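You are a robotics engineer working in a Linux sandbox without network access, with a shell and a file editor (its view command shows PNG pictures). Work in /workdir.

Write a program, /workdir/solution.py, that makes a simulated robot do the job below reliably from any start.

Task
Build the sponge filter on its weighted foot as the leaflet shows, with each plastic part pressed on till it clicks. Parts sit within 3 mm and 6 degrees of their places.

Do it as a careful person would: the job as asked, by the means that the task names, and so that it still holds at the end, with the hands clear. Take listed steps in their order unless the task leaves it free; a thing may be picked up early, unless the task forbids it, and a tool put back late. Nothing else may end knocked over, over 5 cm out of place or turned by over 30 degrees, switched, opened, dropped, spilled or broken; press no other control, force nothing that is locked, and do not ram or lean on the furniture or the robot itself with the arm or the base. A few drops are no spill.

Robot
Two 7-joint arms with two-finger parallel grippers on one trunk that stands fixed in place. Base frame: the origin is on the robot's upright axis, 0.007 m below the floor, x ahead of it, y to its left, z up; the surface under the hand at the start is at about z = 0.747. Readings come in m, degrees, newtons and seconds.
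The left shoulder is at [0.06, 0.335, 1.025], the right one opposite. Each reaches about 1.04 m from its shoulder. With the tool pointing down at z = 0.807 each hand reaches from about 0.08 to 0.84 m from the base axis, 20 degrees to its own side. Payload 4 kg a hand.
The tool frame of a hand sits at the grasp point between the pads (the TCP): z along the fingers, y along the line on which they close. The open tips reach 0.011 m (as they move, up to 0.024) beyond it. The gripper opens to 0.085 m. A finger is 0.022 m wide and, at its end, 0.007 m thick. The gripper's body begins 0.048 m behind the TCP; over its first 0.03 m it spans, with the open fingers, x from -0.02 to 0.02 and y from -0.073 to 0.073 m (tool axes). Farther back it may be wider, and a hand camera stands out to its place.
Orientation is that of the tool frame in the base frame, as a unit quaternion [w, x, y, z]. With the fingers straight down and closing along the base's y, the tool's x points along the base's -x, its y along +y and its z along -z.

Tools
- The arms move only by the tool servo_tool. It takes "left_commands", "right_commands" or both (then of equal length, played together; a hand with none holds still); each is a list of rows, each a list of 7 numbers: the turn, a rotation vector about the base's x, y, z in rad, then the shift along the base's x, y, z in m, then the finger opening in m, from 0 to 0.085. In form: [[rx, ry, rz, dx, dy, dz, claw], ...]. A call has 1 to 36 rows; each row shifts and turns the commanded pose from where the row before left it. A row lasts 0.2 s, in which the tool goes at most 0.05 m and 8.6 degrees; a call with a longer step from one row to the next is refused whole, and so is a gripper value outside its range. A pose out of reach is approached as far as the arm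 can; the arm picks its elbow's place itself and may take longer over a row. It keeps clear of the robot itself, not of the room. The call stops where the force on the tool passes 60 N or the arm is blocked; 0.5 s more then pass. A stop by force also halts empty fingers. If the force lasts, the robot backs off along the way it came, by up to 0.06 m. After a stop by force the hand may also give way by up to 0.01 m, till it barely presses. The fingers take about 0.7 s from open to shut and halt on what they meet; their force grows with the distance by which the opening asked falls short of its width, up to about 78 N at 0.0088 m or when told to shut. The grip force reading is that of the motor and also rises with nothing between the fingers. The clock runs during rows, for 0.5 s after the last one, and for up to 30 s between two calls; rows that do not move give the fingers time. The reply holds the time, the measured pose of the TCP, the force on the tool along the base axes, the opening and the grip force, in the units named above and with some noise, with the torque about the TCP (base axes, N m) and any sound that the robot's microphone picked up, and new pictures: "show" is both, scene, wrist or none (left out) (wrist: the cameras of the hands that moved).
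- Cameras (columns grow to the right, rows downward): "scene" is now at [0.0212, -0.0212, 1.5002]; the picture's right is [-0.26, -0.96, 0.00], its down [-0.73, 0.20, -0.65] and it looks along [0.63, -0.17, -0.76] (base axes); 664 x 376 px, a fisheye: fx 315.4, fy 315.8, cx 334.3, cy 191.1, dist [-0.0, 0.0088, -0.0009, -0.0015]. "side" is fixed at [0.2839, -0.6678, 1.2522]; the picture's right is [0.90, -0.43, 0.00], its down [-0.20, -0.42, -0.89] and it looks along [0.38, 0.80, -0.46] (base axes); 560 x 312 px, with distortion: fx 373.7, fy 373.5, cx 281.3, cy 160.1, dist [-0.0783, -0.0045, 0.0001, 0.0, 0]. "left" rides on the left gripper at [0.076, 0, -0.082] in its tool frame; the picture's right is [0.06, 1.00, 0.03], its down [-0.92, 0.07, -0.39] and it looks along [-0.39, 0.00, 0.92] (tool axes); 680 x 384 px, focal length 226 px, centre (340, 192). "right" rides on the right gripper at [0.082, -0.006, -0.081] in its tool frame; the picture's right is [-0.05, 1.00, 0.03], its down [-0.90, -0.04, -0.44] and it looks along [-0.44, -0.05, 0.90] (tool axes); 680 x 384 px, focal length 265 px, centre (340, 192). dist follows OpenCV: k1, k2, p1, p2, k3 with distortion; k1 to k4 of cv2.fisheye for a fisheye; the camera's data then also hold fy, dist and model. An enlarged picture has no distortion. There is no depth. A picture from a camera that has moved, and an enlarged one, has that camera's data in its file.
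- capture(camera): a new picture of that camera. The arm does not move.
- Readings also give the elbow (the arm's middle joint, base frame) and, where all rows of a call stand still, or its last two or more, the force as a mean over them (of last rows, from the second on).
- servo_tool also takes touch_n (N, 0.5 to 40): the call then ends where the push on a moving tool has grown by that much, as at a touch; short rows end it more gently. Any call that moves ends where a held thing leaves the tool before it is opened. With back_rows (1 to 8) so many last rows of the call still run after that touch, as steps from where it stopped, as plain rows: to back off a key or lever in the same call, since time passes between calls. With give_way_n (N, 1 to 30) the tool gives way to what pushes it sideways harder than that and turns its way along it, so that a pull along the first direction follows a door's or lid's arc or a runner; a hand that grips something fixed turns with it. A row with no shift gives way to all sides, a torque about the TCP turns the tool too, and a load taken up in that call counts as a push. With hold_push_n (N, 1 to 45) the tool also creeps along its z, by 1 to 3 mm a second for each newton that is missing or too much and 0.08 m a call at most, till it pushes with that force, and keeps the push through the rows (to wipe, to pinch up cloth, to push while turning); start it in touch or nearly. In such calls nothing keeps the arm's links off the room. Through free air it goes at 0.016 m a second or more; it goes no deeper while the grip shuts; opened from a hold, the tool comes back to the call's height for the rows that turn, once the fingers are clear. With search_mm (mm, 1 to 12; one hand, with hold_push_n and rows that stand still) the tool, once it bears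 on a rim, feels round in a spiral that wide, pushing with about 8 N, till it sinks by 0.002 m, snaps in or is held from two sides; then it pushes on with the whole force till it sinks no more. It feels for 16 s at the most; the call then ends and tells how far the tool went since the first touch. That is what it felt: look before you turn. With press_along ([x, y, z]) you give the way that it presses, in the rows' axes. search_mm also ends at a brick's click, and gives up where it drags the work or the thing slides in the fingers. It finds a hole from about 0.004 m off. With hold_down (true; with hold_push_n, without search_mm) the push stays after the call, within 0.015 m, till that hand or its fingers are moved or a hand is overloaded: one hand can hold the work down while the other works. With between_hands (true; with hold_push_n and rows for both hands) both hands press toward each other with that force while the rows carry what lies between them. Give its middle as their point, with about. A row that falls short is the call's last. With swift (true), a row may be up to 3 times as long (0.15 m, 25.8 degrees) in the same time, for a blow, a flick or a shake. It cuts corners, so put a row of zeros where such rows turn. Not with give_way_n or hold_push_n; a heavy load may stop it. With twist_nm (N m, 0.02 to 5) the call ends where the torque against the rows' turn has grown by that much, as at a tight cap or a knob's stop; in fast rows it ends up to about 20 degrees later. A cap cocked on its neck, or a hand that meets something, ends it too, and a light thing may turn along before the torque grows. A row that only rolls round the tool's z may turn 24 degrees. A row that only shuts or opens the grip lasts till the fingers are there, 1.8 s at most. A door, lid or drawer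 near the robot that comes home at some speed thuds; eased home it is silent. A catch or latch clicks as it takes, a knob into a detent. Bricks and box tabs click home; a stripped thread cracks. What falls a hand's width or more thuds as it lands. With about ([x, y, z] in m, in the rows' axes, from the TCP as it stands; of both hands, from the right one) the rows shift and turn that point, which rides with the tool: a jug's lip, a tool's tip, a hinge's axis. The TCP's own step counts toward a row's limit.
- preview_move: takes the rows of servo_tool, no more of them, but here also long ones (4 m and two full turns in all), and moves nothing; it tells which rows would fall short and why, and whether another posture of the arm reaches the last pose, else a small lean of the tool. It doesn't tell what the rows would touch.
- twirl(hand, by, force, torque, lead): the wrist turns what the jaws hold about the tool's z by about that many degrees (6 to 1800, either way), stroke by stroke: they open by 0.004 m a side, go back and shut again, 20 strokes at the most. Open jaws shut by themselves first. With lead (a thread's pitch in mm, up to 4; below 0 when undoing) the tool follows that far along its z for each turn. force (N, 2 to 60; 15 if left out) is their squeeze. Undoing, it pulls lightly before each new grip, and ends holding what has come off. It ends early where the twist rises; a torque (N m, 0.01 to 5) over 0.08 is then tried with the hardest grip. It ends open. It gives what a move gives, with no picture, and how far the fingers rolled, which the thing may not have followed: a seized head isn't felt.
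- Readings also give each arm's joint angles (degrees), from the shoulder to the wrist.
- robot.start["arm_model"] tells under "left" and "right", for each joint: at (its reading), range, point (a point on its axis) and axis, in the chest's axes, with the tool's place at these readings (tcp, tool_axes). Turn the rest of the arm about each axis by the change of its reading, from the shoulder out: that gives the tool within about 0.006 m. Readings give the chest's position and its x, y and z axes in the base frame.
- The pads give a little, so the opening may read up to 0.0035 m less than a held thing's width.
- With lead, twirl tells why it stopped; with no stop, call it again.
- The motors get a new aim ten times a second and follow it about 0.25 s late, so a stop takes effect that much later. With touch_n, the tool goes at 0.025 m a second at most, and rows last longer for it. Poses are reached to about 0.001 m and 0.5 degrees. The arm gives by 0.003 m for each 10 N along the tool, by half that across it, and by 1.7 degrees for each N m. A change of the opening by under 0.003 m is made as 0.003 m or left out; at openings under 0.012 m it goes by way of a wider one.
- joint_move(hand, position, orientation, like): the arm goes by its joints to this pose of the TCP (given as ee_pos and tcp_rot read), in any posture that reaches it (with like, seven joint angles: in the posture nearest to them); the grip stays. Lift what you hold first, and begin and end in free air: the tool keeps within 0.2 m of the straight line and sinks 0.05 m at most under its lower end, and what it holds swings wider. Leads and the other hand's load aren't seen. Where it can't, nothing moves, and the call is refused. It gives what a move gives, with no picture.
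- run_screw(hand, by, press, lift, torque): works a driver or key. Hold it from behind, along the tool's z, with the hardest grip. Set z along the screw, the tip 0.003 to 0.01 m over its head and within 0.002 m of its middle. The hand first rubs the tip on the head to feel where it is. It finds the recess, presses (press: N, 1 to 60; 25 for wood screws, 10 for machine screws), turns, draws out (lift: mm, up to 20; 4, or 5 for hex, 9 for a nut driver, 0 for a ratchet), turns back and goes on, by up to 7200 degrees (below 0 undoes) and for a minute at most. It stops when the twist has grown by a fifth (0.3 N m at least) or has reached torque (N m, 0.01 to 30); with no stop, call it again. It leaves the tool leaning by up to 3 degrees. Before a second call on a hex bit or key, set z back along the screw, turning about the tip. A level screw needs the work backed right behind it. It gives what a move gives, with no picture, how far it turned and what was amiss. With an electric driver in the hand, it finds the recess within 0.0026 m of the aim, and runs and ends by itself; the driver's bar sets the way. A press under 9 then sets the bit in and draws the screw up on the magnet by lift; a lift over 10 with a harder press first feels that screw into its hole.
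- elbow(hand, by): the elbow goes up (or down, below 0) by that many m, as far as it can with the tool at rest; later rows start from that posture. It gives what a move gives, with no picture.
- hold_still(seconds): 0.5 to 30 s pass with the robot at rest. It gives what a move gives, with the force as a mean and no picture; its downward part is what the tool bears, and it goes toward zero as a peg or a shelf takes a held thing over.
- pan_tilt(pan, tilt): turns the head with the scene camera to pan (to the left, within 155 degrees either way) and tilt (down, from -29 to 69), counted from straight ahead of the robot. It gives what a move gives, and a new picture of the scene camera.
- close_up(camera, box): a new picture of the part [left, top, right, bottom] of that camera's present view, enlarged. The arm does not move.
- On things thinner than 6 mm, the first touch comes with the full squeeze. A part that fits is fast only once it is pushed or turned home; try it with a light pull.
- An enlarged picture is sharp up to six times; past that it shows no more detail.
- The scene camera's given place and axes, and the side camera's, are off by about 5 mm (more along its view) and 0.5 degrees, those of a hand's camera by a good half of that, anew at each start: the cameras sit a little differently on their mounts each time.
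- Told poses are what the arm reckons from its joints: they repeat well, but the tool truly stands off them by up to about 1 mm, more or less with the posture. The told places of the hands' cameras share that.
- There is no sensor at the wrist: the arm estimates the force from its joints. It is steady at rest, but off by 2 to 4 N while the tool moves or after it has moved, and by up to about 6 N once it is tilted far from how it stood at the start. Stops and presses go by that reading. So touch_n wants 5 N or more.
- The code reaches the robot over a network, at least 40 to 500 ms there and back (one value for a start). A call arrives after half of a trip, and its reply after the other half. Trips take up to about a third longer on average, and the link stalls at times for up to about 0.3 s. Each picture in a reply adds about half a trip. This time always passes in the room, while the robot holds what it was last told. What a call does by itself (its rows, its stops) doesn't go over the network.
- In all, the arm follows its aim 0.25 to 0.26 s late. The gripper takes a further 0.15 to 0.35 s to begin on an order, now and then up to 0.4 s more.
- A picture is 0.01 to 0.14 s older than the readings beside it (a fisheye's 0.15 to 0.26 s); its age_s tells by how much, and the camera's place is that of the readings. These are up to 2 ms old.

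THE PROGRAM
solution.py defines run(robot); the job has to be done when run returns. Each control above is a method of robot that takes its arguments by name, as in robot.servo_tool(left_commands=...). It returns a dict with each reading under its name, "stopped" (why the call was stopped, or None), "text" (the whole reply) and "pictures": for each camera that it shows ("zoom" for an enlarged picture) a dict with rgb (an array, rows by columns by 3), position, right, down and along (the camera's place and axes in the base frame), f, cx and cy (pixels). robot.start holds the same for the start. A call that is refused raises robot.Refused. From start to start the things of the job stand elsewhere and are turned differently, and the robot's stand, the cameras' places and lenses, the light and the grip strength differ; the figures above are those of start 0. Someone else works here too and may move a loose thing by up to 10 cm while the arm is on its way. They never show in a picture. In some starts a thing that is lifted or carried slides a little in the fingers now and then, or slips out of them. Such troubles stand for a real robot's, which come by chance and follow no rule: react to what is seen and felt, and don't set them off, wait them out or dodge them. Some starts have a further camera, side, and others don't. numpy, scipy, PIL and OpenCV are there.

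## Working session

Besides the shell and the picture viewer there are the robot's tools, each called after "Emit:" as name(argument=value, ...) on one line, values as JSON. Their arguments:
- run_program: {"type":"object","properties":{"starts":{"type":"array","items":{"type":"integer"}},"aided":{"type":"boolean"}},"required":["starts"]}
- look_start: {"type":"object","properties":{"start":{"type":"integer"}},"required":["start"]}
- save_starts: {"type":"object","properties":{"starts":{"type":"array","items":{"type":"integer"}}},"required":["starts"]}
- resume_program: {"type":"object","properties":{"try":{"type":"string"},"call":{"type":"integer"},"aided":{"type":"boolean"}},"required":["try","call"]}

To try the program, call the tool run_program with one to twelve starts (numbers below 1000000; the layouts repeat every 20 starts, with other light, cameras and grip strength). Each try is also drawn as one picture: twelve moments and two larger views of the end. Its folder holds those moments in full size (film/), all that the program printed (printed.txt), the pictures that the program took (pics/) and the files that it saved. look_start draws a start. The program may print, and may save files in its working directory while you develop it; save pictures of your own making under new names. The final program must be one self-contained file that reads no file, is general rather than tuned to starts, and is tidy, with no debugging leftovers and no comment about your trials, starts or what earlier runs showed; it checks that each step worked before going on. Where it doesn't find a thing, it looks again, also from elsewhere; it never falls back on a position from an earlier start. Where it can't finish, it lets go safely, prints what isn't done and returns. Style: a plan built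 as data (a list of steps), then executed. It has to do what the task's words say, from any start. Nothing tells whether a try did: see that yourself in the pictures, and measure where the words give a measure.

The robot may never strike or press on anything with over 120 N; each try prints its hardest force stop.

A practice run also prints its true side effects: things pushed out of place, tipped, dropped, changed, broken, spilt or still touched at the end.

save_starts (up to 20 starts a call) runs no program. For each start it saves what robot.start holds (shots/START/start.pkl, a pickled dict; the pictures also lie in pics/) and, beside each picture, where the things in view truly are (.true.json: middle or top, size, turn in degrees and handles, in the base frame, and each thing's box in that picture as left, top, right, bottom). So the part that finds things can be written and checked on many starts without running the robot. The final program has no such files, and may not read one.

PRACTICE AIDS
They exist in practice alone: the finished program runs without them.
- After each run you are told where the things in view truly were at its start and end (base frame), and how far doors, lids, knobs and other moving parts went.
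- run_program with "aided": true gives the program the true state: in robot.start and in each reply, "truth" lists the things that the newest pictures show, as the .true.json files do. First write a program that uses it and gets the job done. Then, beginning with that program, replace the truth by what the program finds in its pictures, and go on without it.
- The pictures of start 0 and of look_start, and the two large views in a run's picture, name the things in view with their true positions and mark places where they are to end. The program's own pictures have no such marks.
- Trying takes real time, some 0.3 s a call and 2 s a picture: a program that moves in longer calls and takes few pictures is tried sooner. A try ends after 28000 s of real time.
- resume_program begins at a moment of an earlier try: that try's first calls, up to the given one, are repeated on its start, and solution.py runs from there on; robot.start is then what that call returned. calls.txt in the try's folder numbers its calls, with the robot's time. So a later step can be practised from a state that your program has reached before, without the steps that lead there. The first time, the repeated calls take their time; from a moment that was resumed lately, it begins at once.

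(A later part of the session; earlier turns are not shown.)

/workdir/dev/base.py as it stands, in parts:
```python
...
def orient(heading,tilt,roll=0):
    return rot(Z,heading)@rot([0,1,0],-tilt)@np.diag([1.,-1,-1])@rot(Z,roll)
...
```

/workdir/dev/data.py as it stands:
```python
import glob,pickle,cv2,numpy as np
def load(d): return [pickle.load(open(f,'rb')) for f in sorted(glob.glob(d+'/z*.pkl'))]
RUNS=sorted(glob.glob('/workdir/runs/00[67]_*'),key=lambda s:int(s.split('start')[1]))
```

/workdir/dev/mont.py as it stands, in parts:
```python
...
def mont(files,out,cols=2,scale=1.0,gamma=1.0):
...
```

View /workdir/v/a.png

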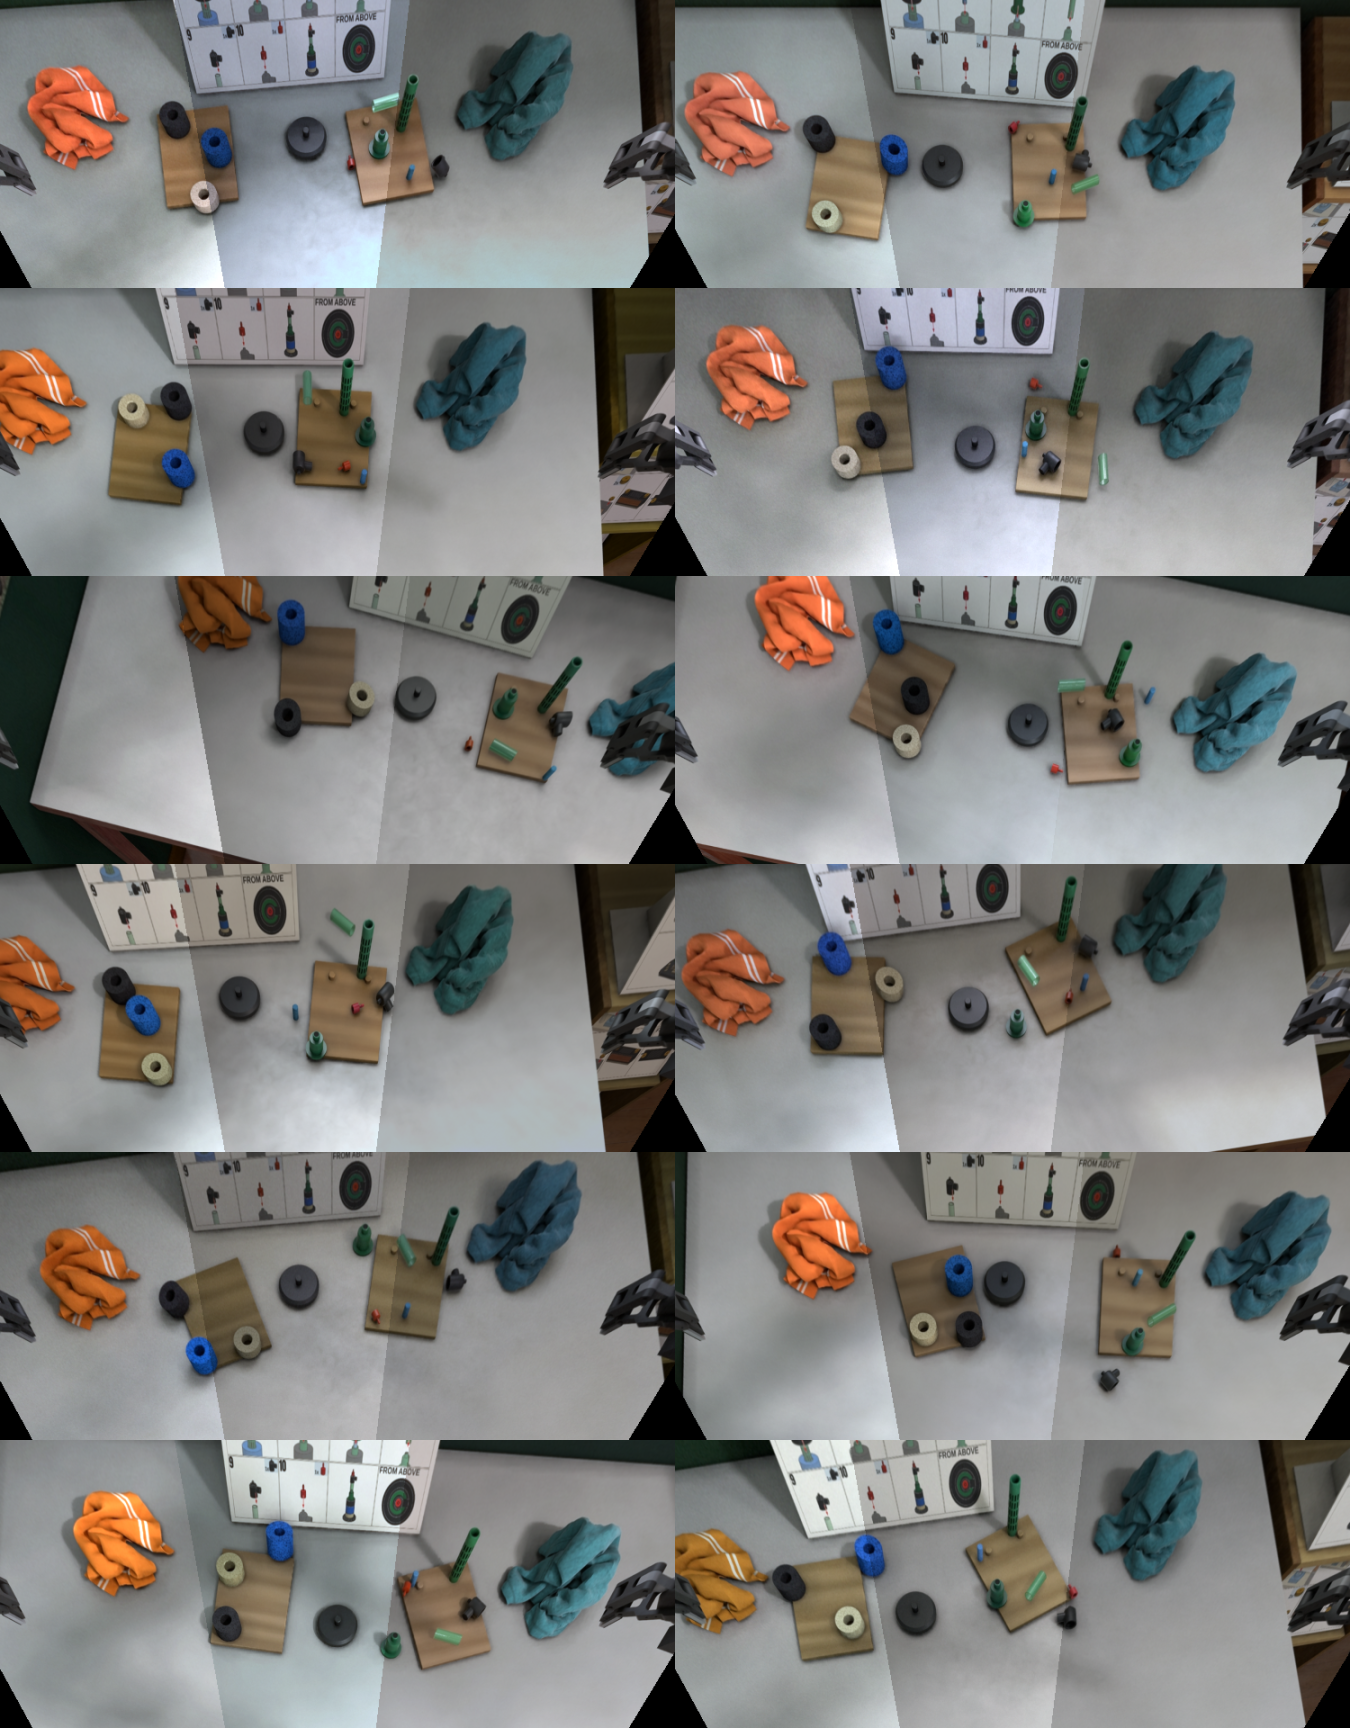

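```bash
mkdir -p /workdir/dev/src && cd /workdir
cat > dev/src/10_geometry.py <<'E'
import itertools
from dataclasses import dataclass, field, replace
from functools import cached_property, lru_cache

import cv2
import numpy as np
from scipy.spatial.transform import Rotation

MM = 0.001
X, Y, Z = np.eye(3)


# ---------------------------------------------------------------- geometry

def unit(v):
    v = np.asarray(v, float)
    return v / np.maximum(np.linalg.norm(v, axis=-1, keepdims=True), 1e-12)


def turn(axis, degrees):
    return Rotation.from_rotvec(unit(axis) * np.radians(degrees)).as_matrix()


def angle_between(a, b):
    return np.degrees(np.arccos(np.clip(unit(a) @ unit(b), -1, 1)))


def heading_of(v):
    return np.degrees(np.arctan2(v[1], v[0]))


def grid(*axes):
    return np.stack(np.meshgrid(*axes, indexing="ij"), -1).reshape(-1, len(axes))


def spaced(a, b, step):
    """Values or points from a to b, both included, at most step apart."""
    return np.linspace(a, b, int(np.ceil(np.linalg.norm(np.subtract(b, a)) / step)) + 1)


def circle(radius, z, count):
    a = np.arange(count) * 2 * np.pi / count
    return np.c_[radius * np.cos(a), radius * np.sin(a), np.full(count, z)]


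class Pose:
    """A rigid motion; pose @ other chains poses or moves points."""

    def __init__(self, R=None, p=(0, 0, 0)):
        self.R = np.eye(3) if R is None else np.asarray(R, float)
        self.p = np.asarray(p, float)
        self.x, self.y, self.z = self.R.T

    def __matmul__(self, other):
        if isinstance(other, Pose):
            return Pose(self.R @ other.R, self.R @ other.p + self.p)
        return np.asarray(other) @ self.R.T + self.p

    @property
    def inverse(self):
        return Pose(self.R.T, -self.R.T @ self.p)

    def shifted(self, by):
        return Pose(self.R, self.p + by)

    def turned(self, R, about):
        return Pose(R @ self.R, R @ (self.p - about) + about)


class Round:
    """A solid of revolution. Its outline runs upward as (radius, height) in mm; marks are circles on its faces."""

    def __init__(self, outline, marks=(), pose=Pose()):
        self.outline = np.array(outline) * MM
        self.circles = np.array([*outline, *marks]) * MM
        self.bands = [(a, b) for a, b in zip(self.outline, self.outline[1:]) if b[1] > a[1]]
        self.pose = pose
        self.hulls = [pose @ np.vstack([circle(*a, 24), circle(*b, 24)]) for a, b in self.bands]

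    def skin(self, step):
        closed = [(0, self.outline[0, 1]), *self.outline, (0, self.outline[-1, 1])]
        rings = np.vstack([spaced(a, b, step)[1:] for a, b in zip(closed, closed[1:])])
        return self.pose @ np.vstack([circle(r, z, int(2 * np.pi * r / step) + 1) for r, z in rings])

    def edges(self, eye, step):
        """Points and tangents of its circles and of its contour as seen from the eye."""
        eye = self.pose.inverse @ eye
        points = [circle(r, z, int(2 * np.pi * r / step) + 3) for r, z in self.circles]
        tangents = [np.c_[-p[:, 1], p[:, 0], 0 * p[:, 2]] for p in points]
        for (r0, z0), (r1, z1) in self.bands:
            cosine = (r0 + (eye[2] - z0) * (r1 - r0) / (z1 - z0)) / max(np.hypot(*eye[:2]), 1e-9)
            for side in (-1, 1) if abs(cosine) < 1 else ():
                a = np.arctan2(eye[1], eye[0]) + side * np.arccos(cosine)
                out = np.array([np.cos(a), np.sin(a), 0])
                line = spaced(out * r0 + Z * z0, out * r1 + Z * z1, step)
                points.append((line[1:] + line[:-1]) / 2)
                tangents.append(line[1:] - line[:-1])
        return self.pose @ np.vstack(points), unit(np.vstack(tangents)) @ self.pose.R.T

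    def hides(self, eye, points):
        back = self.pose.inverse
        eye, points = back @ eye, back @ points
        probes = points[:, None] + unit(eye - points)[:, None] * np.geomspace(0.4 * MM, 0.08, 16)[:, None]
        radius = np.interp(probes[..., 2], self.outline[:, 1], self.outline[:, 0], 0, 0)
        return (np.hypot(probes[..., 0], probes[..., 1]) < radius - 0.02 * MM).any(1)


class Block:
    """A box between two corners in mm. Lines, if given, are the edges by which it is known in a picture."""

    def __init__(self, low, high, lines=None, pose=Pose()):
        self.low, self.high = np.minimum(low, high) * MM, np.maximum(low, high) * MM
        self.pose = pose
        corners = grid(*zip(self.low, self.high))
        self.hulls = [pose @ corners]
        self.lines = (np.array(lines) * MM if lines else
                      [(a, b) for a, b in itertools.combinations(corners, 2) if (a != b).sum() == 1])

    def skin(self, step):
        points = grid(*(spaced(a, b, step) for a, b in zip(self.low, self.high)))
        return self.pose @ points[(np.isclose(points, self.low) | np.isclose(points, self.high)).any(1)]

    def edges(self, eye, step):
        lines = [spaced(a, b, step) for a, b in self.lines]
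        points = np.vstack([(line[1:] + line[:-1]) / 2 for line in lines])
        return self.pose @ points, unit(np.vstack([np.diff(line, axis=0) for line in lines])) @ self.pose.R.T

    def hides(self, eye, points):
        back = self.pose.inverse
        eye, points = back @ eye, back @ points
        way = eye - points + 1e-12
        a, b = (self.low + 0.02 * MM - points) / way, (self.high - 0.02 * MM - points) / way
        return np.maximum(np.minimum(a, b).max(1), 0) < np.minimum(np.maximum(a, b).min(1), 1)

    def distances(self, points):
        """Signed distances of the points from the box."""
        points = self.pose.inverse @ points
        out = np.maximum(self.low - points, points - self.high)
        return np.linalg.norm(np.maximum(out, 0), axis=1) + np.minimum(out.max(1), 0)


class Shape:
    """A rigid thing made of rounds and blocks."""

    def __init__(self, *pieces, grain=2.5 * MM):
        self.pieces, self.grain = pieces, grain
        self.hulls = [hull for piece in pieces for hull in piece.hulls]
        self.corners = np.vstack(self.hulls)
        self.height = self.corners[:, 2].max()
        self.middle = Z * (self.height + self.corners[:, 2].min()) / 2
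        self.reach = np.linalg.norm(self.corners - self.middle, axis=1).max()

    @cached_property
    def skin(self):
        return np.vstack([piece.skin(self.grain) for piece in self.pieces])

    def hides(self, pose, eye, points):
        back = pose.inverse
        return np.any([piece.hides(back @ eye, back @ points) for piece in self.pieces], 0)

    def edges(self, pose, eye, step):
        """Points and tangents of the edges that the eye can see."""
        found = [piece.edges(pose.inverse @ eye, step) for piece in self.pieces]
        points, tangents = pose @ np.vstack([f[0] for f in found]), np.vstack([f[1] for f in found]) @ pose.R.T
        seen = ~self.hides(pose, eye, points)
        return points[seen], tangents[seen]

    def centred(self, R, middle):
        return Pose(R, middle - R @ self.middle)

    def rest_height(self, R):
        """How high its middle is over a level surface on which it rests, turned by R."""
        return -((self.corners - self.middle) @ R[2]).min()


E
cat > dev/src/30_vision.py <<'E'
# ---------------------------------------------------------------- pictures and model fitting

class Picture:
    """A pinhole picture in which the table is about (1, 1, 1). Screens are (shape, pose) of what may be in the way."""

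    def __init__(self, image, camera, f, centre, screens=()):
        self.image, self.camera, self.f, self.centre = image, camera, f, np.asarray(centre, float)
        self.size = np.array(image.shape[1::-1])
        self.screens = list(screens)

    def project(self, points):
        q = (points - self.camera.p) @ self.camera.R
        return self.f * q[..., :2] / np.maximum(q[..., 2:], 0.005) + self.centre

    def ray(self, pixels):
        q = (np.asarray(pixels) - self.centre) / self.f
        return q @ self.camera.R[:, :2].T + self.camera.z

    def on_level(self, pixels, z):
        ray = self.ray(pixels)
        return self.camera.p + ray * (z - self.camera.p[2]) / ray[..., 2:]

    def scale(self, point):
        """Pixels to a metre at this point."""
        return self.f / ((point - self.camera.p) @ self.camera.z)

    def shows(self, points):
        pixels = self.project(points)
        seen = ((pixels > 3) & (pixels < self.size - 4)).all(1)
        for shape, pose in self.screens:
            seen &= ~shape.hides(pose, self.camera.p, points)
        return seen

    def sample(self, pixels):
        pixels = pixels.astype(np.float32)
        return cv2.remap(self.image, pixels[..., 0], pixels[..., 1], cv2.INTER_LINEAR, borderMode=cv2.BORDER_REPLICATE)

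    def window(self, point, half, pixel):
        """The square of this half width round a point, resampled to this pixel size (both in m)."""
        shrink = pixel * self.scale(point)
        count = int(2 * half / pixel) | 1
        corner = self.project(point) - shrink * (count // 2)
        image = cv2.GaussianBlur(self.image, (0, 0), 0.4 * shrink) if shrink > 1.3 else self.image
        image = cv2.warpAffine(image, np.c_[shrink * np.eye(2), corner], (count, count),
                               flags=cv2.INTER_LINEAR | cv2.WARP_INVERSE_MAP, borderMode=cv2.BORDER_REPLICATE)
        return Picture(image, self.camera, self.f / shrink, (self.centre - corner) / shrink, self.screens)

    def silhouette(self, shape, pose):
        mask = np.zeros(self.image.shape[:2], np.uint8)
        for hull in shape.hulls:
            pixels = np.round(np.clip(self.project(pose @ hull), -2e4, 2e4) * 16).astype(np.int32)
            cv2.fillConvexPoly(mask, cv2.convexHull(pixels), 1, shift=4)
        return mask

    def outline(self, shape, pose, step):
        """The points of the shape's visible edges, their pixels and the edges' normals in the picture."""
        points, tangents = shape.edges(pose, self.camera.p, step)
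        seen = self.shows(points)
        points, tangents = points[seen], tangents[seen]
        pixels = self.project(points)
        along = unit(self.project(points + 0.1 * MM * tangents) - pixels)
        return points, pixels, np.c_[-along[:, 1], along[:, 0]]

    def nearest_edges(self, pixels, normals, span):
        """For each pixel, the offset along its normal to the likeliest edge within the span, and how sure that is."""
        offsets = np.arange(-np.ceil(span) - 2, np.ceil(span) + 2.1, 0.5)
        line = pixels[:, None] + offsets[:, None] * normals[:, None]
        along = np.c_[normals[:, 1], -normals[:, 0]][:, None]
        colours = np.mean([self.sample(line + k * along) for k in (-2, -1, 0, 1, 2)], 0)
        slope = np.linalg.norm(colours[:, 3:] - colours[:, :-3], axis=2)
        contrast = slope / (np.linalg.norm(colours[:, 3:] + colours[:, :-3], axis=2) / 2 + 0.3)
        before, here, after = slope[:, :-2], slope[:, 1:-1], slope[:, 2:]
        place = (offsets[1:-4] + 0.75) + 0.25 * (after - before) / np.maximum(2 * here - before - after, 1e-6)
        sure = contrast[:, 1:-1] ** 2 / (contrast[:, 1:-1] ** 2 + EDGE_CONTRAST ** 2) * (here >= before) * (here > after)
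        place = np.where(sure > 0, place, 0)
        merit = sure * contrast[:, 1:-1] ** 0.3 * np.exp(-(place / span) ** 2)
        best = np.arange(len(pixels)), merit.argmax(1)
        return place[best], sure[best]


EDGE_CONTRAST = 0.035


def grown(mask, pixels):
    return cv2.dilate(mask, cv2.getStructuringElement(cv2.MORPH_ELLIPSE, (2 * pixels + 1,) * 2))


def refine(shape, pose, pictures, shift=0.02, swing=30, axes=np.eye(3), span=2 * MM):
    """Fit the pose to the edges in the pictures; returns it with the share of the edges that are met.

    Shift (m) and swing (degrees) tell how far off the given pose may be, along and about these axes.
    Of several pictures each may slide a little, as the cameras' places aren't exact.
    """
    first, support = pose, 0.0
    frame = np.kron(np.eye(2), axes)
    spread = np.r_[np.radians(swing) * np.ones(3), shift * np.ones(3)]
    prior = np.diag(np.full(6 + 2 * len(pictures), (0.5 * MM if len(pictures) > 1 else 1e-6) ** -2.0))
    prior[:6, :6] = frame @ np.diag(spread ** -2.0) @ frame.T
    slides = np.zeros((len(pictures), 2))
    for share in (1, 1, 0.7, 0.5, 0.35, 0.25, 0, 0, 0):
        middle = pose @ shape.middle
        so_far = np.r_[Rotation.from_matrix(pose.R @ first.R.T).as_rotvec(), middle - first @ shape.middle, slides.ravel()]
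        normal, right, met = prior.copy(), -prior @ so_far, []
        for k, picture in enumerate(pictures):
            slide = picture.camera.R[:, :2]
            points, pixels, normals = picture.outline(shape, pose.shifted(slide @ slides[k]), shape.reach / 30)
            if len(points) < 8:
                continue
            reach = max(share * span * picture.scale(middle), 2.5)
            offsets, sure = picture.nearest_edges(pixels, normals, reach)
            lean = ((pixels - picture.centre) * normals).sum(1) / picture.f
            pull = (np.c_[normals, -lean] @ picture.camera.R.T) * picture.scale(points)[:, None]
            rows = np.zeros((len(points), len(so_far)))
            rows[:, :6] = np.c_[np.cross(points - middle, pull), pull]
            rows[:, 6 + 2 * k:8 + 2 * k] = pull @ slide
            weights = sure / (1 + (2.5 * offsets / reach) ** 2) ** 2 / reach ** 2
            normal += rows.T @ (rows * weights[:, None])
            right += rows.T @ (offsets * weights)
            met.append(sure * np.exp(-(offsets / max(1.2, 0.2 * MM * picture.scale(middle))) ** 2))
        if not met:
            return pose, 0.0
        change = np.linalg.solve(normal, right)
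        pose = pose.turned(Rotation.from_rotvec(change[:3]).as_matrix(), middle).shifted(change[3:6])
        slides += change[6:].reshape(-1, 2)
        support = np.concatenate(met).mean()
    return pose, support


E
cat > dev/dv.py <<'E'
import sys,glob,pickle,time; sys.path.insert(0,'/workdir/dev')
for f in sorted(glob.glob('/workdir/dev/src/*.py')): exec(compile(open(f).read(),f,'exec'))
from data import *; from mont import mont
np.set_printoptions(precision=2,suppress=True,linewidth=200)
def pic(p,fix=None,white=None):
    cam=Pose(Rotation.from_matrix(np.c_[p['right'],p['down'],p['along']]).as_matrix(),p['position'])
    if fix is not None:
        T=Pose(p['tcp'][1],p['tcp'][0]); cam=T@fix@T.inverse@cam
    return Picture((p['rgb']/(150. if white is None else white)).astype('f'),cam,p['f'],(p['cx']-.5,p['cy']-.5))
def draw(P,items,k=2,half=None,step=None,gain=150,gam=0.7):
    im=cv2.resize((255*np.clip(P.image*gain/255,0,1)**gam).astype('uint8')[...,::-1],None,fx=k,fy=k,interpolation=cv2.INTER_CUBIC if k>=1 else cv2.INTER_AREA)
    for s,pose in items:
        _,px,_=P.outline(s,pose,step or 5/k/P.scale(pose@s.middle))
        for u in px: cv2.circle(im,tuple(np.round(((u+.5)*k-.5)*16).astype(int)),10,(255,0,255),-1,cv2.LINE_AA,4)
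    if half:
        s,pose=items[0]; c=P.project(pose@s.middle)*k
        im=cv2.getRectSubPix(im,(2*half,2*half),tuple(map(float,c)))
    return im
E
cat > /tmp/a.py <<'E'
exec(open('/workdir/dev/dv.py').read())
def pads(g=42.65,t1=1.3,t2=7.6,z0=-26.5,z1=11,w=11):
    P=[]
    for s in(-1,1):
        L=[((w,s*(g+t),z0),(w,s*(g+t),z1-7)) for t in(0,t1,t2)]+[((-w,s*g,z0),(-w,s*g,z1-7)),((w,s*g,z0),(w,s*(g+t2),z0)),((w,s*g,z0),(-w,s*g,z0)),((4,s*g,z1),(-4,s*g,z1))]
        P.append(Block((-w,s*g,z0),(w,s*(g+t2),z1),L))
    return Shape(*P)
if __name__=='__main__':
  out=[];E=[]
  for d in RUNS:
    D=load(d)
    for h in('left','right'):
        ps=[p for p in D if p['tag']=='finger' and p['hand']==h]; T=Pose(ps[0]['tcp'][1],ps[0]['tcp'][0]); Ps=[pic(p) for p in ps]
        S=pads()
        pose,sup=max((refine(S,T@Pose(None,[x*.7*MM,y*MM,x*.7*MM]),Ps,shift=0.005,swing=0.3) for x in(-3,0,3) for y in(-3,0,3)),key=lambda r:r[1])
        pose,sup=refine(S,pose,Ps,shift=0.005,swing=2,span=.4*MM)
        e=T.inverse@pose; E.append(np.r_[e.p*1000,np.degrees(Rotation.from_matrix(e.R).as_rotvec()),sup]); print(d[-7:],h,ps[0]['gap'],E[-1])
        if len(out)<4: out+= [draw(P,[(S,pose)],1) for P in Ps]
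  print(np.mean(E,0),np.std(E,0))
  mont(out,'v/a.png',2)
E
cp /tmp/a.py dev/pads.py; python3 /tmp/a.py
```

```text
Traceback (most recent call last):
  File "/tmp/a.py", line 17, in <module>
    e=T.inverse@pose; E.append(np.r_[e.p*1000,np.degrees(Rotation.from_matrix(e.R).as_rotvec()),sup]); print(d[-7:],h,ps[0]['gap'],E[-1])
                                                                                                                      ~~~~~^^^^^^^
KeyError: 'gap'
```

View /workdir/v/a.png

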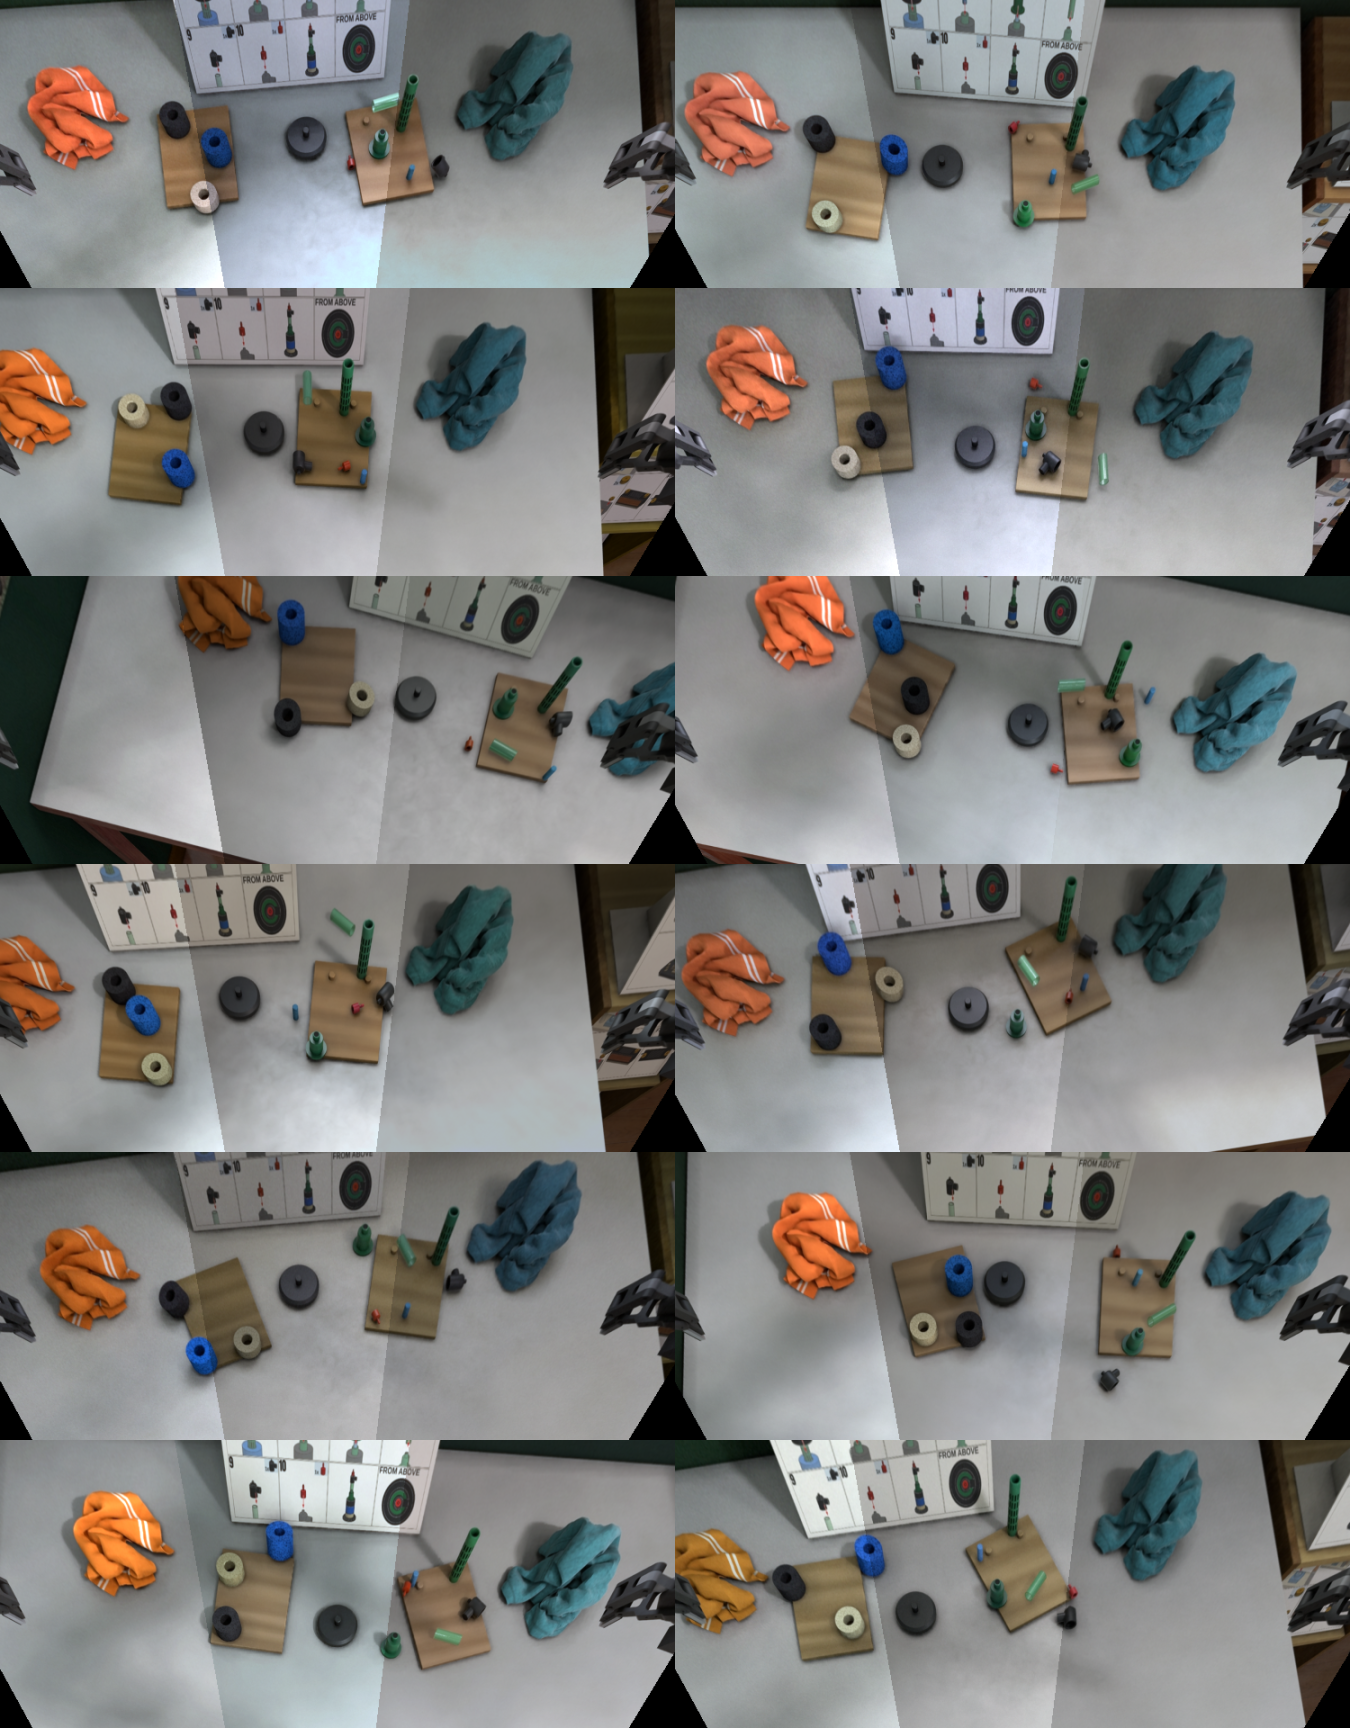

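```bash
cd /workdir && echo "import os
if os.path.exists('/workdir/v/a.png'): os.remove('/workdir/v/a.png')" >> dev/dv.py && python3 - <<'E'
f='/workdir/dev/src/30_vision.py'; s=open(f).read()
s=s.replace('''    Of several pictures each may slide a little, as the cameras' places aren't exact.''','''    Pictures from different places may slide a little against each other, as those places aren't exact.''')
s=s.replace('''    prior = np.diag(np.full(6 + 2 * len(pictures), (0.5 * MM if len(pictures) > 1 else 1e-6) ** -2.0))''','''    apart = np.ptp([picture.camera.p for picture in pictures], axis=0).max() > 0.01
    prior = np.diag(np.full(6 + 2 * len(pictures), (0.5 * MM if apart else 1e-7) ** -2.0))''')
s+='''def edge_maps(image):
    """For each of eight directions of the normal, how much each pixel looks like such an edge."""
    image = cv2.GaussianBlur(image, (0, 0), 0.6)
    gx, gy = cv2.Sobel(image, -1, 1, 0, scale=1 / 8), cv2.Sobel(image, -1, 0, 1, scale=1 / 8)
    xx, xy, yy = (gx * gx).sum(2), (gx * gy).sum(2), (gy * gy).sum(2)
    power = xx + yy + 1e-9
    sure = power / (power + (EDGE_CONTRAST * (np.linalg.norm(image, axis=2) + 0.3)) ** 2)
    angles = np.arange(8) * np.pi / 8
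    return [cv2.GaussianBlur(np.float32(sure * ((c * c * xx + 2 * c * s * xy + s * s * yy) / power) ** 4), (0, 0), 0.7)
            for c, s in zip(np.cos(angles), np.sin(angles))]


def thinned(items, count):
    return items[np.linspace(0, len(items) - 1, min(count, len(items))).astype(int)]


class Matcher:
    """Scores a shape in one picture for all its small shifts round a middle, by edges and by colour."""

    def __init__(self, shape, picture, middle, slack, colour, pixel):
        self.shape, self.middle, self.colour, self.pixel = shape, middle, colour, pixel
        self.whole = picture
        stretch = np.linalg.norm(picture.ray(picture.project(middle)))
        self.slack = int(stretch * slack / pixel) + 2
        self.view = picture.window(middle, 1.3 * stretch * shape.reach + (self.slack + 7) * pixel, pixel)
        maps = edge_maps(self.view.image) + ([np.float32(colour(self.view.image))] if colour else [])
        self.maps = np.lib.stride_tricks.sliding_window_view(np.array(maps), (2 * self.slack + 1,) * 2, (1, 2))

    def mean(self, channels, pixels):
        if len(pixels) == 0:
            return np.zeros(self.maps.shape[3:])
        u, v = np.clip(np.round(pixels).astype(int) - self.slack, 0, self.maps.shape[1] - 1).T
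        return self.maps[channels, v, u].mean(0)

    def colour_in(self, mask):
        pixels = thinned(np.argwhere(mask)[:, ::-1], 97)
        points = self.view.camera.p + self.view.ray(pixels) * self.view.f / self.view.scale(self.middle)
        return self.mean(8, pixels[self.whole.shows(points)])

    def scores(self, R, middles):
        pose = self.shape.centred(R, self.middle)
        points, _, normals = self.whole.outline(self.shape, pose, 2.5 * self.pixel)
        channels = np.round(np.arctan2(normals[:, 1], normals[:, 0]) * 8 / np.pi).astype(int) % 8
        score = self.mean(channels, self.view.project(points))
        if self.colour:
            mask = self.view.silhouette(self.shape, pose)
            score = score + 0.6 * (self.colour_in(mask) - self.colour_in(grown(mask, 4) - grown(mask, 1)))
        shifts = np.round(self.view.project(middles) - self.view.project(self.middle)).astype(int)
        u, v = np.clip(shifts + self.slack, 0, 2 * self.slack).T
        return score[v, u]


def search(shape, pictures, middle, turns, offsets, colour=None, lift=lambda R: 0.0, pixel=None):
    """Try the shape in each of the turns with its middle at each of the offsets: (score, pose), the best first."""
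    lifts = [Z * lift(R) for R in turns]
    slack = np.linalg.norm(offsets, axis=1).max() + np.abs(lifts).max()
    matchers = [Matcher(shape, picture, middle, slack, colour, pixel or shape.reach / 28) for picture in pictures]
    found = []
    for R, up in zip(turns, lifts):
        middles = middle + up + offsets
        scores = np.mean([matcher.scores(R, middles) for matcher in matchers], 0)
        found.append((scores.max(), shape.centred(R, middles[scores == scores.max()].mean(0))))
    return sorted(found, key=lambda hit: -hit[0])


'''
open(f,'w').write(s)
E
cat > dev/pads.py <<'E'
exec(open('/workdir/dev/dv.py').read())
def pads(g=42.65,t1=1.3,t2=7.6,z0=-26.5,z1=11,w=11):
    P=[]
    for s in(-1,1):
        L=[((w,s*(g+t),z0),(w,s*(g+t),z1-7)) for t in(0,t1,t2)]+[((-w,s*g,z0),(-w,s*g,z1-7)),((w,s*g,z0),(w,s*(g+t2),z0)),((w,s*g,z0),(-w,s*g,z0)),((4,s*g,z1),(-4,s*g,z1))]
        P.append(Block((-w,s*g,z0),(w,s*(g+t2),z1),L))
    return Shape(*P)
def fitpads(S,ps):
    T=Pose(ps[0]['tcp'][1],ps[0]['tcp'][0]); Ps=[pic(p) for p in ps]
    c=T@S.middle; v=unit(c-Ps[0].camera.p); F=np.array([T.y,unit(np.cross(v,T.y))])
    off=grid(spaced(-.008,.008,.0004),spaced(-.008,.008,.0004))@F
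    hits=sorted((search(S,Ps,c+v*d,[T.R],off,pixel=.4*MM)[0] for d in spaced(-.012,.012,.0015)),key=lambda h:-h[0])
    pose,sup=max((refine(S,h[1],Ps,shift=0.005,swing=1,span=.7*MM) for h in hits[:4]),key=lambda r:r[1])
    return T,Ps,pose,sup
if __name__=='__main__':
  out=[];E=[]
  for d in RUNS:
    D=load(d)
    for h in('left','right'):
        S=pads()
        T,Ps,pose,sup=fitpads(S,[p for p in D if p['tag']=='finger' and p['hand']==h])
        e=T.inverse@pose; E.append(np.r_[e.p*1000,np.degrees(Rotation.from_matrix(e.R).as_rotvec()),sup]); print(d[-7:],h,E[-1])
        if len(out)<4: out+= [draw(P,[(S,pose)],1) for P in Ps]
  print(np.mean(E,0),np.std(E,0))
  mont(out,'v/a.png',2)
E
time python3 dev/pads.py
```

```text
_start0 left [-5.09  2.39 12.62 -0.09  0.   -0.18  0.39]
_start0 right [ 0.41 -0.22 -1.74  0.19  0.12 -0.25  0.57]
_start1 left [ 1.21  4.32  0.64 -0.01 -0.    0.01  0.61]
_start1 right [ 2.98 -0.2  -2.73 -0.28  0.19  0.1   0.62]
_start2 left [-2.43  4.1   8.03 -0.13 -0.18  0.1   0.47]
_start2 right [-0.09 -3.87  0.15  0.24  0.22  0.27  0.63]
_start3 left [ 3.25  0.61 -1.55  0.19  0.09  0.21  0.59]
_start3 right [ 1.35  1.4  -1.7  -0.06  0.06 -0.12  0.58]
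_start4 left [ 0.41  2.59  4.46 -0.3   0.23 -0.23  0.39]
_start4 right [ 0.14 -0.59 -1.15 -0.05  0.03 -0.44  0.59]
_start5 left [-0.4   0.4   4.68  0.21 -0.18 -0.01  0.63]
_start5 right [ 2.43 -1.97  1.16 -0.15  0.06  0.13  0.68]
_start7 left [ 0.76 -1.13 -0.71  0.02 -0.08 -0.38  0.57]
_start7 right [ 0.99 -2.8  -2.73  0.21 -0.28  0.36  0.57]
_start8 left [-2.49  2.89  8.31 -0.07 -0.25 -0.12  0.39]
_start8 right [ 3.41 -4.72 -5.69  0.19  0.07 -0.07  0.63]
start11 left [ 4.58 -0.29 -3.43 -0.05  0.22  0.05  0.65]
start11 right [ 1.86 -2.7  -0.79 -0.06  0.03 -0.    0.52]
start12 left [ 1.91 -0.61 -5.09  0.06 -0.06  0.26  0.57]
start12 right [-2.94  2.06  1.   -0.16 -0.03 -0.3   0.65]
start14 left [-2.27  2.62  1.23  0.21  0.26 -0.08  0.55]
start14 right [-1.97 -3.27  1.28  0.17  0.13  0.1   0.62]
start16 left [-4.35  5.11 -1.37 -0.14 -0.41  0.18  0.54]
start16 right [ 0.16 -4.93 -1.   -0.14 -0.01  0.35  0.65]
start18 left [ 1.36  0.18 -3.06 -0.3   0.04 -0.11  0.48]
start18 right [-2.27  1.15 -0.69  0.14  0.08 -0.15  0.61]
start19 left [ 0.57  2.66 -1.54  0.01 -0.11 -0.12  0.56]
start19 right [ 2.28 -1.13 -0.15 -0.08  0.01  0.19  0.47]
[ 0.21  0.14  0.3  -0.01  0.01 -0.01  0.56] [2.36 2.66 4.   0.16 0.16 0.21 0.08]
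real	0m30.749s
user	0m30.456s
sys	0m1.170s
```

View /workdir/v/a.png

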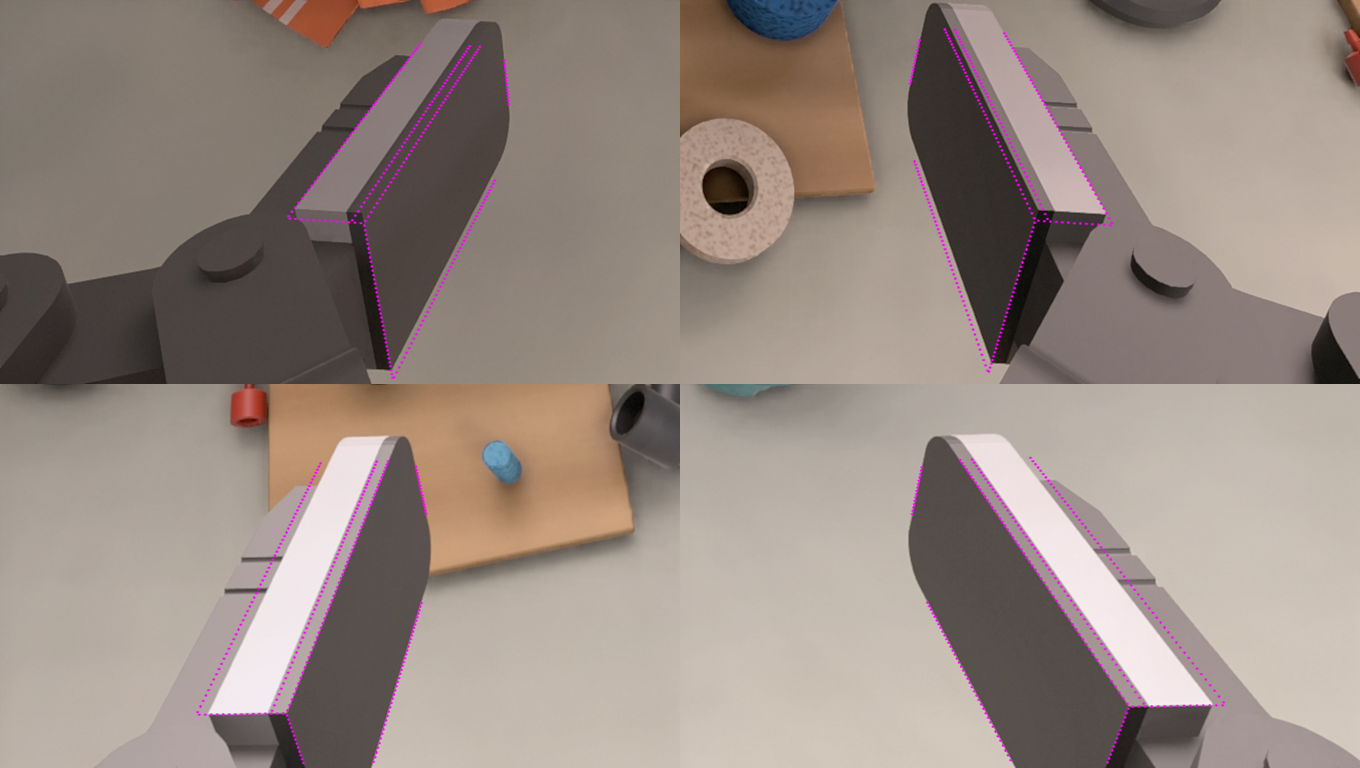

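```bash
cd /workdir && cat > dev/tune.py <<'E'
def tune(make,par,cases,keys,steps=(0.4,0.15),kw={}):
    poses=[c[1] for c in cases]
    def ev(par):
        S=make(**par); r=[refine(S,p,c[0],**kw) for c,p in zip(cases,poses)]
        return np.mean([x[1] for x in r]),[x[0] for x in r]
    best,poses=ev(par)
    for st in steps:
        for k in keys:
            for sg in(1,-1):
                moved=False
                while True:
                    q=dict(par); q[k]=round(q[k]+sg*st,3); s,ps=ev(q)
                    if s>best+3e-4: best,par,poses,moved=s,q,ps,True
                    else: break
                if moved: break
        print(round(best,3),par,flush=True)
    return par,poses
E
cat > /tmp/a.py <<'E'
__name__='x'
exec(open('/workdir/dev/pads.py').read()); exec(open('/workdir/dev/tune.py').read())
par=dict(t1=1.3,t2=6.6,z0=-26.5,w=11)
cases=[];Ts=[]
for d in RUNS[:5]:
    D=load(d)
    for h in('left','right'):
        T,Ps,pose,sup=fitpads(pads(**par),[p for p in D if p['tag']=='finger' and p['hand']==h]); cases.append((Ps,pose)); Ts.append(T); print(round(sup,2),end=' ')
par,poses=tune(pads,par,cases,list(par),steps=(0.15,0.05),kw=dict(shift=0.005,swing=3,span=.3*MM))
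for T,pose in zip(Ts,poses):
    e=T.inverse@pose; print(np.r_[e.p*1000,np.degrees(Rotation.from_matrix(e.R).as_rotvec())])
E
time python3 /tmp/a.py
```

```text
0.76 0.8 0.79 0.81 0.68 0.84 0.78 0.8 0.81 0.8 0.934 {'t1': 1.6, 't2': 6.6, 'z0': -26.5, 'w': 11}
0.942 {'t1': 1.55, 't2': 6.6, 'z0': -26.45, 'w': 10.95}
[-3.66  2.39 12.56 -0.11  0.03 -0.25]
[ 0.51 -0.23 -1.8   0.19  0.13 -0.24]
[ 1.25  4.32  0.59  0.   -0.05  0.02]
[ 3.04 -0.2  -2.79 -0.28  0.16  0.09]
[-0.32  4.07  5.11 -0.09 -0.06 -0.06]
[-0.04 -3.87  0.11  0.25  0.24  0.28]
[ 3.29  0.63 -1.61  0.22  0.04  0.23]
[ 1.43  1.39 -1.76 -0.06  0.05 -0.13]
[ 1.5   3.12  5.09  0.04 -0.06 -0.13]
[ 0.21 -0.59 -1.21 -0.07  0.03 -0.48]
real	0m14.969s
user	0m14.610s
sys	0m0.824s
```

```bash
cd /workdir && sed -i 's/t1=1.3,t2=7.6,z0=-26.5/t1=1.55,t2=6.6,z0=-26.5/' dev/pads.py && python3 dev/pads.py | awk '{printf "%s; ", $0} NR%2==0{print ""}'; python3 -c "
import cv2; cv2.imwrite('v/a.png',cv2.imread('v/a.png')[:384])"
```

```text
_start0 left [-3.69  2.39 12.61 -0.1   0.04 -0.24  0.88]; _start0 right [ 0.47 -0.23 -1.76  0.19  0.14 -0.25  0.97]; 
_start1 left [ 1.21  4.32  0.63 -0.   -0.02  0.02  0.95]; _start1 right [ 3.   -0.2  -2.75 -0.27  0.17  0.1   0.96]; 
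_start2 left [-1.19  4.59  7.44  0.35  0.31  0.03  0.56]; _start2 right [-0.08 -3.87  0.16  0.24  0.24  0.27  0.99]; 
_start3 left [ 3.26  0.63 -1.56  0.22  0.06  0.22  0.94]; _start3 right [ 1.4   1.39 -1.71 -0.05  0.07 -0.13  0.98]; 
_start4 left [ 1.46  3.12  5.14  0.06 -0.04 -0.1   0.94]; _start4 right [ 0.17 -0.59 -1.16 -0.05  0.03 -0.45  0.96]; 
_start5 left [-0.41  0.41  4.67  0.22 -0.21 -0.01  0.97]; _start5 right [ 2.45 -1.97  1.16 -0.15  0.08  0.14  0.99]; 
_start7 left [ 0.64 -1.03 -0.53  0.2   0.08 -0.17  0.9 ]; _start7 right [ 0.94 -2.99 -2.48  0.03 -0.03  0.01  0.98]; 
_start8 left [-0.73  2.64  8.68 -0.2   0.23 -0.05  0.57]; _start8 right [ 3.44 -4.72 -5.7   0.19  0.08 -0.06  0.99]; 
start11 left [ 4.39 -0.14 -3.27  0.13  0.25  0.26  0.94]; start11 right [ 1.85 -2.6   2.21 -0.24 -0.07  0.14  0.97]; 
start12 left [ 1.85 -0.5  -4.94  0.27  0.15  0.51  0.96]; start12 right [-2.94  2.06  0.99 -0.15 -0.04 -0.31  0.99]; 
start14 left [-2.34  2.55  1.05  0.29  0.07 -0.2   0.87]; start14 right [-1.91 -3.27  1.28  0.16  0.19  0.08  0.96]; 
start16 left [-4.49  5.03 -1.34 -0.33 -0.33  0.12  0.97]; start16 right [ 0.18 -4.93 -1.01 -0.14  0.    0.35  0.99]; 
start18 left [ 1.24  0.07 -2.56 -0.16 -0.33 -0.31  0.95]; start18 right [-2.21  1.15 -0.71  0.15  0.11 -0.18  0.96]; 
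start19 left [ 0.38  2.78 -1.39  0.24 -0.11  0.17  0.88]; start19 right [ 2.18 -1.33  2.19  0.18 -0.38 -0.12  0.97]; 
[ 0.38  0.17  0.55  0.04  0.03 -0.    0.93] [2.17 2.7  4.   0.19 0.17 0.22 0.11]; 
```

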